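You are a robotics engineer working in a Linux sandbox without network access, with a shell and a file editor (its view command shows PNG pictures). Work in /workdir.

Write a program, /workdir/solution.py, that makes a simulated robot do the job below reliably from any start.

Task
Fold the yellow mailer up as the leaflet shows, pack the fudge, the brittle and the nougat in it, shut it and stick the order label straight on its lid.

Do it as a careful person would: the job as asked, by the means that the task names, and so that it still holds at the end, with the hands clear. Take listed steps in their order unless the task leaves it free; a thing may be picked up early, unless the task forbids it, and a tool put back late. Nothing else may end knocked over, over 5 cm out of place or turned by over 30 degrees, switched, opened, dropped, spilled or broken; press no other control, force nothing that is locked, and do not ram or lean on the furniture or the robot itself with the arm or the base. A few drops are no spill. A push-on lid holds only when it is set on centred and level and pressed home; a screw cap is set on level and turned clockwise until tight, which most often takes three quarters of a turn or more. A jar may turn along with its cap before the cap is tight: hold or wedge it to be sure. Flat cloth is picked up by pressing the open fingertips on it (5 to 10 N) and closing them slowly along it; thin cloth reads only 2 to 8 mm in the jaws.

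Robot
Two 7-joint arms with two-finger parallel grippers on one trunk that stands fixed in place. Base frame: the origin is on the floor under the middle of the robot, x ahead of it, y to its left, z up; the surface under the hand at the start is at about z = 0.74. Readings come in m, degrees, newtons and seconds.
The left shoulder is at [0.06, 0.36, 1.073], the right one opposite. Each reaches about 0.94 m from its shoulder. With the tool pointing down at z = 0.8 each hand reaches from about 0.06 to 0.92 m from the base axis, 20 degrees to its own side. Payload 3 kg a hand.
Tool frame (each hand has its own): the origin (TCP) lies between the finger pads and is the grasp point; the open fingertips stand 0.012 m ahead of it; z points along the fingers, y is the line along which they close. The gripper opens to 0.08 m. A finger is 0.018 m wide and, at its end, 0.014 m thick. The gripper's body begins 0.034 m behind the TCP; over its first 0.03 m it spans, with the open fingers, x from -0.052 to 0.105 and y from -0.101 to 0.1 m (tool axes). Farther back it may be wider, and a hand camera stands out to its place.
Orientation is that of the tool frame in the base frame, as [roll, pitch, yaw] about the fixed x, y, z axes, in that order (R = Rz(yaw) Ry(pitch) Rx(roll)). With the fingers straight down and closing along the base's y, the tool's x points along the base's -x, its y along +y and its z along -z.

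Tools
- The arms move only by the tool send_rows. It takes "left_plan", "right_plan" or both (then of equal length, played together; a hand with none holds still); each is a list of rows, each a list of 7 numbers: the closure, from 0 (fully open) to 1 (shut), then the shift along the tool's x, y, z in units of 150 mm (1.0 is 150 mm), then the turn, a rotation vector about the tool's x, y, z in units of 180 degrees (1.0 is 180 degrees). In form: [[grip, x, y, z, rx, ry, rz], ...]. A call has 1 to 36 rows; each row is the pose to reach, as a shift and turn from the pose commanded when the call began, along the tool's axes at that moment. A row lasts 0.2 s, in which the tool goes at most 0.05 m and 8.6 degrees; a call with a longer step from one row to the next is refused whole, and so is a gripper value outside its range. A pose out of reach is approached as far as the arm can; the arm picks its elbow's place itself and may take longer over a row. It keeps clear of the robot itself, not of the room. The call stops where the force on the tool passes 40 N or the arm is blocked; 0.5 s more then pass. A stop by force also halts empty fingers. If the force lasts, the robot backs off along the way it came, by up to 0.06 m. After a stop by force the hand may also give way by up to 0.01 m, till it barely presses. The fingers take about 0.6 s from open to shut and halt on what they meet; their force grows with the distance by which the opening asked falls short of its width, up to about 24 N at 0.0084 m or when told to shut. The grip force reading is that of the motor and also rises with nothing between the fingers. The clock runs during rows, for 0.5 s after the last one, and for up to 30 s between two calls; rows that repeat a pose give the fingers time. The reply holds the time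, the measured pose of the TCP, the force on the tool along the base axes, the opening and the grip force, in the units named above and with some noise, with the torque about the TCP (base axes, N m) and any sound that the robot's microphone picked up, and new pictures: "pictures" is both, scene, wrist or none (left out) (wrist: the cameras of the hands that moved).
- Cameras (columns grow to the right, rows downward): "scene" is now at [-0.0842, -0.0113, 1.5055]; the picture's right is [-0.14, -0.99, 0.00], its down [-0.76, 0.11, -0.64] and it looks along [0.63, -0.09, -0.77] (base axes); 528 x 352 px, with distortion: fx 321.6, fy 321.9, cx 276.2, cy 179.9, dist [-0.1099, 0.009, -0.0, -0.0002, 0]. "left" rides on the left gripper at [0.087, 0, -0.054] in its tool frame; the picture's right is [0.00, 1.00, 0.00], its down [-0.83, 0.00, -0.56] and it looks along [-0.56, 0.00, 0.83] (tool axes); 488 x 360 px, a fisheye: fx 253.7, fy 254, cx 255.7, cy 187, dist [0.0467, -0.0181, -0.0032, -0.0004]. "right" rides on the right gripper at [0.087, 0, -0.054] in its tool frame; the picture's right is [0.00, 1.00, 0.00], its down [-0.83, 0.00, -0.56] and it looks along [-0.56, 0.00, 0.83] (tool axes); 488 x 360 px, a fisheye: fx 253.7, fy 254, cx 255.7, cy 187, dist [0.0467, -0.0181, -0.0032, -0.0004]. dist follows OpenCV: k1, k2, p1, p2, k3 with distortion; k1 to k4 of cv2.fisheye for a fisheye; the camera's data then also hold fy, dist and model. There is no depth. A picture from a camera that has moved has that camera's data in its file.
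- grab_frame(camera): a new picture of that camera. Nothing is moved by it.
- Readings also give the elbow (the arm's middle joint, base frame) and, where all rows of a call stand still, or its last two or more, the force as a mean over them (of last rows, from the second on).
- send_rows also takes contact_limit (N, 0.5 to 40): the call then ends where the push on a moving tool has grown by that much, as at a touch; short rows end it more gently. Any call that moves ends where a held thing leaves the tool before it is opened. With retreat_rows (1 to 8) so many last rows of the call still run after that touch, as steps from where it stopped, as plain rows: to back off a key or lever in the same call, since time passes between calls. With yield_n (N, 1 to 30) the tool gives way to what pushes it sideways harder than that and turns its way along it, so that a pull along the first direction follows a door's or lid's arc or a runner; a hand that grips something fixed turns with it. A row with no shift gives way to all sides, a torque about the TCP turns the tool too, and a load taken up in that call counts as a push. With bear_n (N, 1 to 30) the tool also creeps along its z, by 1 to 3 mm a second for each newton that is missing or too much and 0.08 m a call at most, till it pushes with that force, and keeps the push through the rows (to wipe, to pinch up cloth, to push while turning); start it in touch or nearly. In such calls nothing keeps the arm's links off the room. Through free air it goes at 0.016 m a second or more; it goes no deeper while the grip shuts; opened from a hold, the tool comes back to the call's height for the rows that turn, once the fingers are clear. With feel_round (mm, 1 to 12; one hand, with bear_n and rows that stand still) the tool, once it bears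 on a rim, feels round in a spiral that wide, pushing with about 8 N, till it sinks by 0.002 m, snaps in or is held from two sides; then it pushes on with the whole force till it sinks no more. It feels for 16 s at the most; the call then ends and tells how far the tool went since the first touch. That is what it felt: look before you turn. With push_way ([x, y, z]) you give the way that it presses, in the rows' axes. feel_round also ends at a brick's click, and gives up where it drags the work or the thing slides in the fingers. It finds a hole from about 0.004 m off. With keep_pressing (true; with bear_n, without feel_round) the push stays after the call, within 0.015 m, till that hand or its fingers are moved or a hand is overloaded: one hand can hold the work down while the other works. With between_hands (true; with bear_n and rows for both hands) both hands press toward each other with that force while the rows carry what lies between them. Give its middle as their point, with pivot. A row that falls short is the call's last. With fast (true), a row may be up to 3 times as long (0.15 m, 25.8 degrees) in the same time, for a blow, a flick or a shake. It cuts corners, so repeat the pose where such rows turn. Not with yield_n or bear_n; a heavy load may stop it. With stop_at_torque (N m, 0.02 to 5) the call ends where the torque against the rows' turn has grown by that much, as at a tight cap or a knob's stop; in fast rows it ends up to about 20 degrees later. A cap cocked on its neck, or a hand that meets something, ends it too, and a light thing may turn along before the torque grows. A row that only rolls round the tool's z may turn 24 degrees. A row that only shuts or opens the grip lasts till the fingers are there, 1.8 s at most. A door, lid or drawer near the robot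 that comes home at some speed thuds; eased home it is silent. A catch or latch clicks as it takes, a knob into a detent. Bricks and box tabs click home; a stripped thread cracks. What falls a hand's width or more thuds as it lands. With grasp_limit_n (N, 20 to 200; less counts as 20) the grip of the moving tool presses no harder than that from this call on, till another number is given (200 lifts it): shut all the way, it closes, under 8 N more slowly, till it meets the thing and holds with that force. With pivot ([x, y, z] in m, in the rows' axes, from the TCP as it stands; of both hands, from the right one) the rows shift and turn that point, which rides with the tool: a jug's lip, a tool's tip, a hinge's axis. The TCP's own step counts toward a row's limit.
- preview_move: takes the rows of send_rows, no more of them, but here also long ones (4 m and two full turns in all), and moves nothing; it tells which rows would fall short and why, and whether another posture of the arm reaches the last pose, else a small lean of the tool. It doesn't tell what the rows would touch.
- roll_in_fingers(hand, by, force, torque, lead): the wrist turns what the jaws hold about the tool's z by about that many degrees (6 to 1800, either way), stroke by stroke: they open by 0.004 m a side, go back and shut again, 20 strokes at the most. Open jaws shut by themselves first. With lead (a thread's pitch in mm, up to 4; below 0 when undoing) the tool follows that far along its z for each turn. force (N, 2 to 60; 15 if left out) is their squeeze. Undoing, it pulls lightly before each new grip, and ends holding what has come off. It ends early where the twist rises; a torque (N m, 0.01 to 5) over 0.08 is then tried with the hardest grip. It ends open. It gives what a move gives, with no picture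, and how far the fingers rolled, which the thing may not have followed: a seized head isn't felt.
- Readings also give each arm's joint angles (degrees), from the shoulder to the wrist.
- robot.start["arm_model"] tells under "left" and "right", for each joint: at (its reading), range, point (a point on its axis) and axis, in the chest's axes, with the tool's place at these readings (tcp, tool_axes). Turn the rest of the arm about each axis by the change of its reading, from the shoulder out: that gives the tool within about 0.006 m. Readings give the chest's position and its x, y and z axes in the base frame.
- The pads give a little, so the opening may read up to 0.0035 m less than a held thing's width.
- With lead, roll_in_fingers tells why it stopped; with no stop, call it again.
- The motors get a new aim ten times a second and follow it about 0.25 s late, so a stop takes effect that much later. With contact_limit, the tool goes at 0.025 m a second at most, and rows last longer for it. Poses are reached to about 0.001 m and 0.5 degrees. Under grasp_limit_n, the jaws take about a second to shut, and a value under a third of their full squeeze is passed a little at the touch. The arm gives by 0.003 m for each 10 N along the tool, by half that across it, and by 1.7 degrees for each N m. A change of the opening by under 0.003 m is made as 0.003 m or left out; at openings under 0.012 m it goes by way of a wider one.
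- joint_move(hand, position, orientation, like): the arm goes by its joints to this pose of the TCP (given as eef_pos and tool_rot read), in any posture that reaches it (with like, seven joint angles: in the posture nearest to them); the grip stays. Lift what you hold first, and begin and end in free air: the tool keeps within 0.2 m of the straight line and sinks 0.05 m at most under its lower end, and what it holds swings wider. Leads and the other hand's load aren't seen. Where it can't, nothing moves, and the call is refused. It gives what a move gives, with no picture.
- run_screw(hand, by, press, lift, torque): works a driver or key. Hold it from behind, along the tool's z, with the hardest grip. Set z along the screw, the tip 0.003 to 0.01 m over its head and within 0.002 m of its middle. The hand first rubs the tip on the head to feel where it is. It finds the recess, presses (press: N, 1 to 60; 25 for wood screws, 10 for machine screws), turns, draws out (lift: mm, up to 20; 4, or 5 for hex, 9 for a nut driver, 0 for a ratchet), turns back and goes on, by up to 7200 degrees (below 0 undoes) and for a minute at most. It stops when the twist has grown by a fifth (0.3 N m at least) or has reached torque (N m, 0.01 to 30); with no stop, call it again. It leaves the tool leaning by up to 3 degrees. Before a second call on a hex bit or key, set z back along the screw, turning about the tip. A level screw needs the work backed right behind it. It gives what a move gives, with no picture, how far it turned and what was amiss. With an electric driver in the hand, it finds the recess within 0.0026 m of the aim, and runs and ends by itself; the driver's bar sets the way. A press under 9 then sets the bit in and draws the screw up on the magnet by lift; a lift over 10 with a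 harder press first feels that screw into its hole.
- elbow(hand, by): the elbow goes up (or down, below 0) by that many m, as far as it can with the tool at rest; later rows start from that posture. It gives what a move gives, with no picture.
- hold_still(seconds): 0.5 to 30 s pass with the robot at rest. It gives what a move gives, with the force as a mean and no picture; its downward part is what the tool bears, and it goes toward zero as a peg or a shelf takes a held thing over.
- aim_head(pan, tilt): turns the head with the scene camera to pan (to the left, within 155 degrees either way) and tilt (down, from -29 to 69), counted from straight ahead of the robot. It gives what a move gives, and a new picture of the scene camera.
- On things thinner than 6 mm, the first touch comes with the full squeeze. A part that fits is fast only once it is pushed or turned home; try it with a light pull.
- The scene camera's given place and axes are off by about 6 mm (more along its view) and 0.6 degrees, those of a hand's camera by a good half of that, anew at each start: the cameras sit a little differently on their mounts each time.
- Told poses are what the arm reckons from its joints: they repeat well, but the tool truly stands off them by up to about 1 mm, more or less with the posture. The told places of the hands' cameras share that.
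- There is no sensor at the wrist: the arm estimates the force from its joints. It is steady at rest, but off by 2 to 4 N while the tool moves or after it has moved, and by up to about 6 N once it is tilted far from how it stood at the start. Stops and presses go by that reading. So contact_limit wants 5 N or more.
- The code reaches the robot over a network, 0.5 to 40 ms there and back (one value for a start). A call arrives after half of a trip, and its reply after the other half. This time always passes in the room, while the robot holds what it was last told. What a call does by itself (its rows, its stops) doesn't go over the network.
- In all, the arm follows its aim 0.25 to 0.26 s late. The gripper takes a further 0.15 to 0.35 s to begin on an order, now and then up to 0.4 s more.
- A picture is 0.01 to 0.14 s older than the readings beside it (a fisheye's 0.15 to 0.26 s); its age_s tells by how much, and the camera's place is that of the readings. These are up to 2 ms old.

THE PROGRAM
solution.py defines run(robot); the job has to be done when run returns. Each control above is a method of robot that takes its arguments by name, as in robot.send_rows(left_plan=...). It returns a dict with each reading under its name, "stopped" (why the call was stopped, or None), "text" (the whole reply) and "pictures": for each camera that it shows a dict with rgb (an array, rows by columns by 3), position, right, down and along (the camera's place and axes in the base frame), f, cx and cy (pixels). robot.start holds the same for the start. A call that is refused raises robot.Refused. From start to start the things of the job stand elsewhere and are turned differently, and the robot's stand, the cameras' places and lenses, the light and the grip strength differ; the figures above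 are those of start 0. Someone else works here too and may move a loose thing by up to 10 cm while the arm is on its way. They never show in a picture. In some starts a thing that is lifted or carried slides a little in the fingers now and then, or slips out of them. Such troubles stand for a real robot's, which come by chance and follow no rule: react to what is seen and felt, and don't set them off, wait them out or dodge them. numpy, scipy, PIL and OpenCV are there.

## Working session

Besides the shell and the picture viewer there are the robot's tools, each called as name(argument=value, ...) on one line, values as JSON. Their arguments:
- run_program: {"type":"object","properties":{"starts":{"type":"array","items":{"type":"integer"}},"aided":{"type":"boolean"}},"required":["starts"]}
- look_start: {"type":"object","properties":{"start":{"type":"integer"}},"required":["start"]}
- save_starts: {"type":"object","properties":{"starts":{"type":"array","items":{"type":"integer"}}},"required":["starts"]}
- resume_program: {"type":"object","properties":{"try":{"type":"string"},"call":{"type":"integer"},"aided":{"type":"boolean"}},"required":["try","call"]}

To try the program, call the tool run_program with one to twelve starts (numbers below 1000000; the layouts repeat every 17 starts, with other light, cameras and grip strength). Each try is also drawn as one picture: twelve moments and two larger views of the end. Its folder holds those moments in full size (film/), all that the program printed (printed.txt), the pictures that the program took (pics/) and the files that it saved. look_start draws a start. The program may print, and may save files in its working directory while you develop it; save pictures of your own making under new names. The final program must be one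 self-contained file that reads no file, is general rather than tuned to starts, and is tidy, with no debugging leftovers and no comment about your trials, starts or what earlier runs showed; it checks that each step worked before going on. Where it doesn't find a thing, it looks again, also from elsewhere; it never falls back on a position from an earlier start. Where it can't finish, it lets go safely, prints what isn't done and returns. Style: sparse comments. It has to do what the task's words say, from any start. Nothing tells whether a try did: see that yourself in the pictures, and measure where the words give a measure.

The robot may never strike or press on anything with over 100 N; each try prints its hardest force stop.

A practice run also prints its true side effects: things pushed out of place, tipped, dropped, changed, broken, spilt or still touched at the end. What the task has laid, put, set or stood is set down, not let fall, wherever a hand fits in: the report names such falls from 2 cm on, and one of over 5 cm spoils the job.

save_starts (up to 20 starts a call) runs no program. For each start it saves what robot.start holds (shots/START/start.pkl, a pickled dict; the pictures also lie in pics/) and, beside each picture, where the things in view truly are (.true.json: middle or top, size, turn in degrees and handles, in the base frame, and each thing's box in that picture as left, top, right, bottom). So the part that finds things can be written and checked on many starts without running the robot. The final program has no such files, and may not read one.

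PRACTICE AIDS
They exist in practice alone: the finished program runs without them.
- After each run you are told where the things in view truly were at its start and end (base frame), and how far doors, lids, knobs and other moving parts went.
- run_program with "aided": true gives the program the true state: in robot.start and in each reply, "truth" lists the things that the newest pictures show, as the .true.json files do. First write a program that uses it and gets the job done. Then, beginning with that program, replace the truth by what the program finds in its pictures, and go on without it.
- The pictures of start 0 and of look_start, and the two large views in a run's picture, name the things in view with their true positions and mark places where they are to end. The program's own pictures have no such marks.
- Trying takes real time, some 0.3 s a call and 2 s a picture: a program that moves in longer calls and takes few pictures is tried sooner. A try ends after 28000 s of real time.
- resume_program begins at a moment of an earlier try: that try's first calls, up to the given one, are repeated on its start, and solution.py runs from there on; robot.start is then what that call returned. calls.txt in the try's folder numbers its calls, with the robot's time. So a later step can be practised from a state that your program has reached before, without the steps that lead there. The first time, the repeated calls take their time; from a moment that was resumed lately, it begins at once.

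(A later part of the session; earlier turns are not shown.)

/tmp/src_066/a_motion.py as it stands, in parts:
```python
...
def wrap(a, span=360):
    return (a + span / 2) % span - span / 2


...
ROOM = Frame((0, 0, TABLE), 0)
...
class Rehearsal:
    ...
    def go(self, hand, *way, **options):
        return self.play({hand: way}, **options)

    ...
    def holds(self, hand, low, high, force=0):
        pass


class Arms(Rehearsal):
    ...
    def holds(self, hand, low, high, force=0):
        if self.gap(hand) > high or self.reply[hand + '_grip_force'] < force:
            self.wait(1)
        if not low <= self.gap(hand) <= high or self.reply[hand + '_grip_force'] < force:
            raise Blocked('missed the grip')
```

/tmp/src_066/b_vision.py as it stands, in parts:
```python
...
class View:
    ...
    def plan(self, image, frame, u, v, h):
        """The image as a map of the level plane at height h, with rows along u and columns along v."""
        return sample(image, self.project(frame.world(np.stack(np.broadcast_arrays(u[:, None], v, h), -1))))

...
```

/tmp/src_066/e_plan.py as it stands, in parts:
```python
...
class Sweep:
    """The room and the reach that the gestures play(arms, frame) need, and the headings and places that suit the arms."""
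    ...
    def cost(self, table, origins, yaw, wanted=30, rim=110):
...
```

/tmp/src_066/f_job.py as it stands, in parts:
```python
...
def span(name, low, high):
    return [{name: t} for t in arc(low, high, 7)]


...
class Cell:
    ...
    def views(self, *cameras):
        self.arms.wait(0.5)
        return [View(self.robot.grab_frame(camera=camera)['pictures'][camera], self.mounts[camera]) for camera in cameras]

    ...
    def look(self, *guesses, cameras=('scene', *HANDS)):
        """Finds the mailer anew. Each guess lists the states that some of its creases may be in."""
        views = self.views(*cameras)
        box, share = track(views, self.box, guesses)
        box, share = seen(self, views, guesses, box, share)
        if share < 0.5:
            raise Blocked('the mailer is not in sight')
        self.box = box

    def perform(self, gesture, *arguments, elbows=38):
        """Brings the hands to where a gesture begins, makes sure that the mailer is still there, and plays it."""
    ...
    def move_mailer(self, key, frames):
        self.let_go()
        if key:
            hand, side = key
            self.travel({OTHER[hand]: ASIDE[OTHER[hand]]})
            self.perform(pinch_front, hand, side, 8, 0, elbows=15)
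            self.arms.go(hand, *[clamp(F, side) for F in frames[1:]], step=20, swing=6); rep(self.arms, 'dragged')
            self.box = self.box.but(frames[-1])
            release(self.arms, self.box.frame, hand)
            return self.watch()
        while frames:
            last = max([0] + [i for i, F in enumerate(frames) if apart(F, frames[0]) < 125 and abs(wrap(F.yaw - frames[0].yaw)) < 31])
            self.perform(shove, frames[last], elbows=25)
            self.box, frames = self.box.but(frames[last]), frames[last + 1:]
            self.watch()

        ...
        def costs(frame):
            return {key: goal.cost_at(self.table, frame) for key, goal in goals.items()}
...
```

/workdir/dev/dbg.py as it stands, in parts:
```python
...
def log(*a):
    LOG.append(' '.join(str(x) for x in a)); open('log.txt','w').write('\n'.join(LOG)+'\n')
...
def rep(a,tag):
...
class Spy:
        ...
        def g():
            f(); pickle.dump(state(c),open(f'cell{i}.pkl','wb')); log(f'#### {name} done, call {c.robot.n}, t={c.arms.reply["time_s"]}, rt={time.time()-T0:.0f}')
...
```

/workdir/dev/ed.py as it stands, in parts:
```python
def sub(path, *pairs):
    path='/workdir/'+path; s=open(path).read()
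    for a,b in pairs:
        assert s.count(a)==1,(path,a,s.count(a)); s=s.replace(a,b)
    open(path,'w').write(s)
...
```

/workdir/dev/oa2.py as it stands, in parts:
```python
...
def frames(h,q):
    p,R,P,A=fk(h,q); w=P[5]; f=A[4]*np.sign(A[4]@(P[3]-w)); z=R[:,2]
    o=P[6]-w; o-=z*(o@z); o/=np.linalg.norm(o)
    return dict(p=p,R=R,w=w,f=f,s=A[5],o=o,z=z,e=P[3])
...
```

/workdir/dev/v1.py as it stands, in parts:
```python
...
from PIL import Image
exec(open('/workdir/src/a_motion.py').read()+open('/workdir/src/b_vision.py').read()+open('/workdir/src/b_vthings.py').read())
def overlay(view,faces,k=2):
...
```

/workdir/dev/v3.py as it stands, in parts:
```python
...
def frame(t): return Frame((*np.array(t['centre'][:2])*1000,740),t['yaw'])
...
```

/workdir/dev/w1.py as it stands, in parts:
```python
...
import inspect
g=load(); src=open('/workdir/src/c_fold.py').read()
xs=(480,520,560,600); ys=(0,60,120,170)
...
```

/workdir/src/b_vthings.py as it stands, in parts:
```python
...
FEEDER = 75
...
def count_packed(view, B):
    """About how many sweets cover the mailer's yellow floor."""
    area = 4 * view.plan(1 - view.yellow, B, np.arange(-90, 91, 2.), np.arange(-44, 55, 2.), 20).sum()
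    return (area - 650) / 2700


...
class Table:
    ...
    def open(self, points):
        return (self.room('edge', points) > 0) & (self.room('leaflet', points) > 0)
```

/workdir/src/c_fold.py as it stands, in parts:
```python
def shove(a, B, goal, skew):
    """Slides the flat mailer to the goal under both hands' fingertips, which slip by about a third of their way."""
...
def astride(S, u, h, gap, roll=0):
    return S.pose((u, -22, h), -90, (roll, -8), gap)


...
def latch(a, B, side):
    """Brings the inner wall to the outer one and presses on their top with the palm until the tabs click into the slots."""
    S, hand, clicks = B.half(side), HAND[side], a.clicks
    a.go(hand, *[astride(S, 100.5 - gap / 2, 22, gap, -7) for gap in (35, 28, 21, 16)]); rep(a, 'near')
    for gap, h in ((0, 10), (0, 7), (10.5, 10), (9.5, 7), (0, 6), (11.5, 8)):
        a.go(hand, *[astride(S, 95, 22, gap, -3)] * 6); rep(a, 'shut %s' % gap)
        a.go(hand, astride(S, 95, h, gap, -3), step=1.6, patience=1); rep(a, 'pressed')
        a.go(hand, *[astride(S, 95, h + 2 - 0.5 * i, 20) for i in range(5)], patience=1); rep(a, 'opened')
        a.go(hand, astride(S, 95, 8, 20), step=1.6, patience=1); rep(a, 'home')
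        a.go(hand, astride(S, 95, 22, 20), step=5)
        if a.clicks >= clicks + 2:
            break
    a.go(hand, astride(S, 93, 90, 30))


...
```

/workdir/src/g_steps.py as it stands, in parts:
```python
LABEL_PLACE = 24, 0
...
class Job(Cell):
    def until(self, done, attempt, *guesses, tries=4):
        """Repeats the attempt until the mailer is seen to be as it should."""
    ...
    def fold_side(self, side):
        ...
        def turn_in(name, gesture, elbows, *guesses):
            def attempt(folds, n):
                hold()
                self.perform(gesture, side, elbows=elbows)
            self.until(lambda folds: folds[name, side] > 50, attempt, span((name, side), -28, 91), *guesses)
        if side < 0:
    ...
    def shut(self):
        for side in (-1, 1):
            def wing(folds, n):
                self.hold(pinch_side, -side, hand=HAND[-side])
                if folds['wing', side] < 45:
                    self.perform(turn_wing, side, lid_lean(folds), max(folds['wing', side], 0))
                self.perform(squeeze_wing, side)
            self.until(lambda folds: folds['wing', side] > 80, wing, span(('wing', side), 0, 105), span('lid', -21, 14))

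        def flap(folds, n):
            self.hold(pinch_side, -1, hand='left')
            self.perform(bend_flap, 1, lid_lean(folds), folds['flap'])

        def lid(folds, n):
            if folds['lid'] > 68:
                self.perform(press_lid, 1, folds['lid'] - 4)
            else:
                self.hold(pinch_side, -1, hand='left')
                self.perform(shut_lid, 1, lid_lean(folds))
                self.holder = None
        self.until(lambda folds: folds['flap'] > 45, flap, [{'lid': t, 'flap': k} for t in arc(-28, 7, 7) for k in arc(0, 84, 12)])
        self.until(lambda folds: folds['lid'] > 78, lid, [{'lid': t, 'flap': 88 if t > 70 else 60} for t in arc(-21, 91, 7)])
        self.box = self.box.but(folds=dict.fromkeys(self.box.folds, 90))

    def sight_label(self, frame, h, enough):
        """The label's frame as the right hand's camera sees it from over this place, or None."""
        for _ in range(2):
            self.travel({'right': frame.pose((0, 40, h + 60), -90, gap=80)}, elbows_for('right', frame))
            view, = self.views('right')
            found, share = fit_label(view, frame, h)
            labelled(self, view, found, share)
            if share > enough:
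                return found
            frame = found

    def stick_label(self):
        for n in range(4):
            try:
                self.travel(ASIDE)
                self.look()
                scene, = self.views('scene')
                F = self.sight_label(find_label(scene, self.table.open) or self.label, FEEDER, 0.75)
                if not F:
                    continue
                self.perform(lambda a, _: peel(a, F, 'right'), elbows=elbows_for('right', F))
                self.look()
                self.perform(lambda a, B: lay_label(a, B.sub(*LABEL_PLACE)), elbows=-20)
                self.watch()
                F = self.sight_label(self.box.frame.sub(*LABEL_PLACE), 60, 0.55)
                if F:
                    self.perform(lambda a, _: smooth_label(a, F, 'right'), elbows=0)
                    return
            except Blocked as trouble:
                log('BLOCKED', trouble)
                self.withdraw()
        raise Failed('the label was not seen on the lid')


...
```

View /workdir/runs/073_start17/film.png

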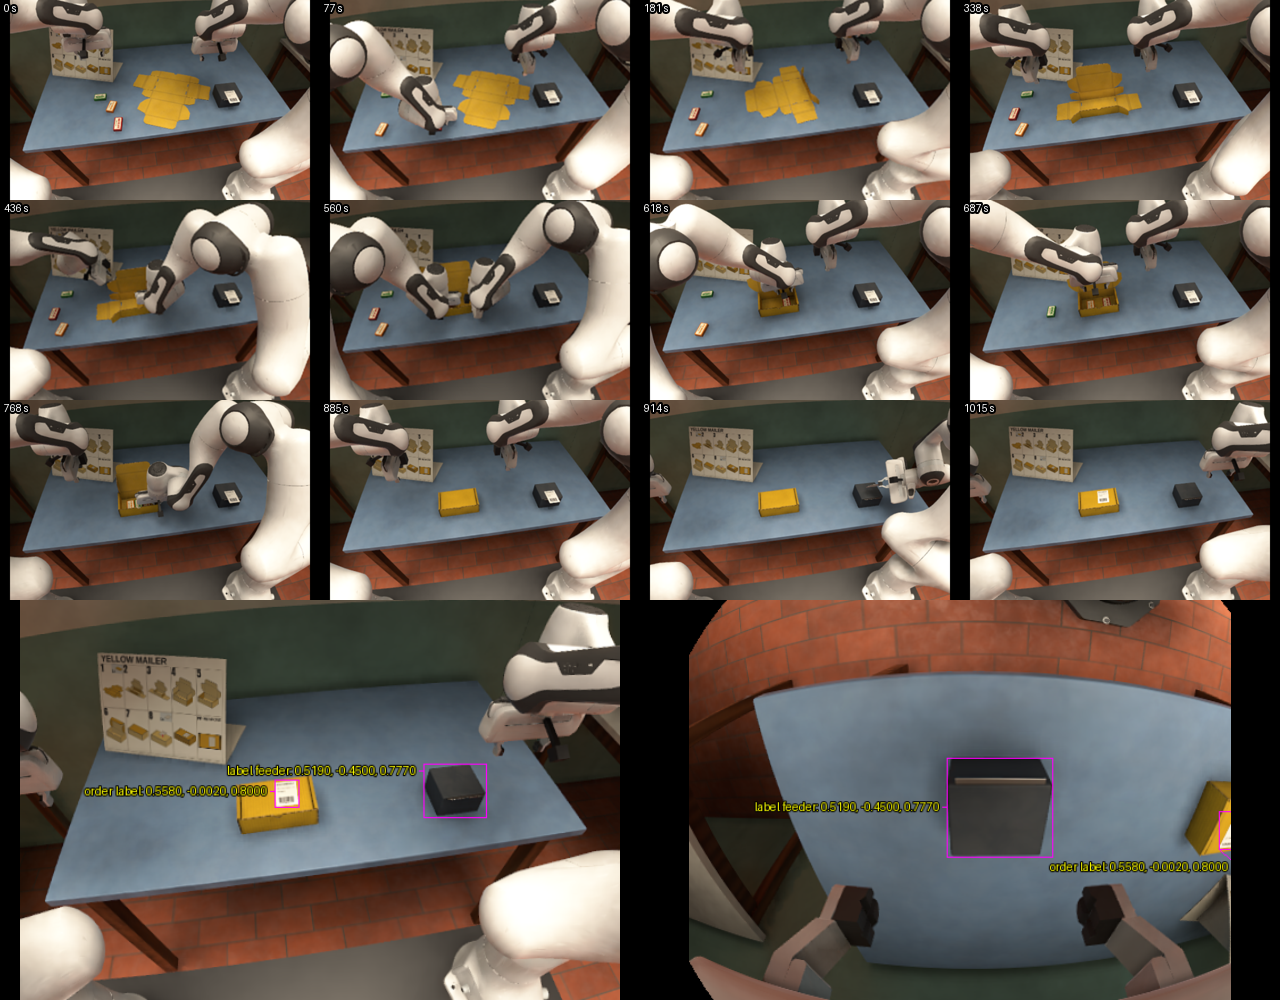

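```bash
cd /workdir; cat > /tmp/e.py <<'EOF'
exec(open('/workdir/dev/ed.py').read())
sub('src/c_fold.py',
("""    for gap, h in ((0, 10), (0, 7), (10.5, 10), (9.5, 7), (0, 6), (11.5, 8)):
        a.go(hand, *[astride(S, 95, 22, gap, -3)] * 6); rep(a, 'shut %s' % gap)
""","""    for gap, h in 2 * ((0, 10), (0, 7), (10.5, 10), (9.5, 7), (0, 6), (11.5, 8)):
        a.go(hand, *[astride(S, 95, 22, gap, -3)] * 6); rep(a, 'shut %s' % gap)
        a.holds(hand, 5, 20)
"""))
sub('src/b_vthings.py',
("""    area = 4 * view.plan(1 - view.yellow, B, np.arange(-90, 91, 2.), np.arange(-44, 55, 2.), 20).sum()
    return (area - 650) / 2700
""","""    covered = np.float32((view.saturation < 0.6) | (abs(wrap(view.hue - 45)) > 17))
    return (4 * view.plan(covered, B, np.arange(-82, 83, 2.), np.arange(-42, 47, 2.), 20).sum() - 600) / 2420
"""))
sub('src/f_job.py',
("""        views = self.views(*cameras)
        box, share = track""","""        views = self.views(*(camera for camera in cameras if camera != self.holder))
        box, share = track"""),
("""            self.perform(shove, frames[last], elbows=25)
""","""            costs = {skew: Sweep(lambda a, _: shove(a, frames[0], frames[last], skew)).cost(self.table, ROOM.o[None], 0, wanted=20)[0] +
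                     abs(skew) / 20 for skew in (-24, -12, 0, 12, 24)}
            self.perform(shove, frames[last], min(costs, key=costs.get), elbows=25)
"""))
sub('src/g_steps.py',
("attempt, span((name, side), -28, 91), *guesses)","attempt, [{(name, side): t} for t in (-28, -14, 80)], *guesses)"),
("""            self.until(lambda folds: folds['wing', side] > 80, wing, span(('wing', side), 0, 105), span('lid', -21, 14))
""","""            self.until(lambda folds: folds['wing', side] > 74, wing, [{('wing', side): t} for t in (0, 28, 56, 91)], span('lid', -21, 14))
"""),
("def sight_label(self, frame, h, enough):","def sight_label(self, frame, h):"),
("if share > enough:","if share > 0.6:"),
("self.label, FEEDER, 0.75)","self.label, FEEDER)"),
("self.box.frame.sub(*LABEL_PLACE), 60, 0.55)","self.box.frame.sub(*LABEL_PLACE), 60)"),
)
EOF
python /tmp/e.py; ./mk; R=073 ./fk 19 22 24 27 28 29
```

```text
== 19: 14 [546,-91,-14] left 0.0 b n f 13 [546,-31,-86] 0.0 f b n  time 958 joint moves 34 
  ! pinch_front 17: err 20 step 13 links 186 hands 153 l[-60,8.5,100,138,-10,41,-39][437,43,966]
== 22: 11 [580,119,-163] right 0.3 f b n 12 [535,44,-97] 0.8 3 [550,29,-85] 0.0 f b n  time 968 joint moves 35 
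== 24: 5 [625,-111,9.0] left 0.0 f b n 17 [565,-36,-87] 0.0 f b n  time 923 joint moves 31 
== 27: 19 [638,-89,-8.0] left 0.0 b f 14 [548,1.1,-86] 0.0 n b f b n  time 980 joint moves 33 
== 28: 8 [582,-29,14] left 0.0 f n 18 [537,31,-88] 0.0 f b n  time 921 joint moves 30 
== 29: 4 [607,-66,11] left 0.0 b n 17 [547,8.6,-85] 0.1 f b n  time 903 joint moves 29 
  ! pinch_front 12: err 10 step 25 links 160 hands 164 l[-69,6.2,104,145,-4.0,32,-47][436,80,926]
```

```bash
cd /workdir; for d in runs/073_start*; do python - "$d" <<'EOF'
import sys,re
side=None; o=[]
for l in open(sys.argv[1]+'/log.txt'):
    if l.startswith('== first'): side='R'
    if l.startswith('== second'): side='L'
    if l.startswith('shut '): o.append(re.search(side+r'\[[^\]]*\] F\[[^\]]*\] g([\d.]+)',l)[1])
print(sys.argv[1][-7:],*o)
EOF
done; cp -r src /tmp/src_074
```

```text
start17 9.3 9.1 9.3
start19 9.4 9.4 9.4
start20 9.3 9.3 9.3 10.5
start21 9.2 9.2 10.9 9.7
start22 9.2 9.2 10.9 9.9
start23 9.3 9.3
start24 9.3
start27 9.3 9.3 11.1 9.3 9.3 9.3
start28 3.1 3.1 10.1 10.1 3.1 10.9 9.4
start29 9.2 9.2 10.9 10.2
start31 9.2 9.2
start77 9.2 9.2 9.2
```

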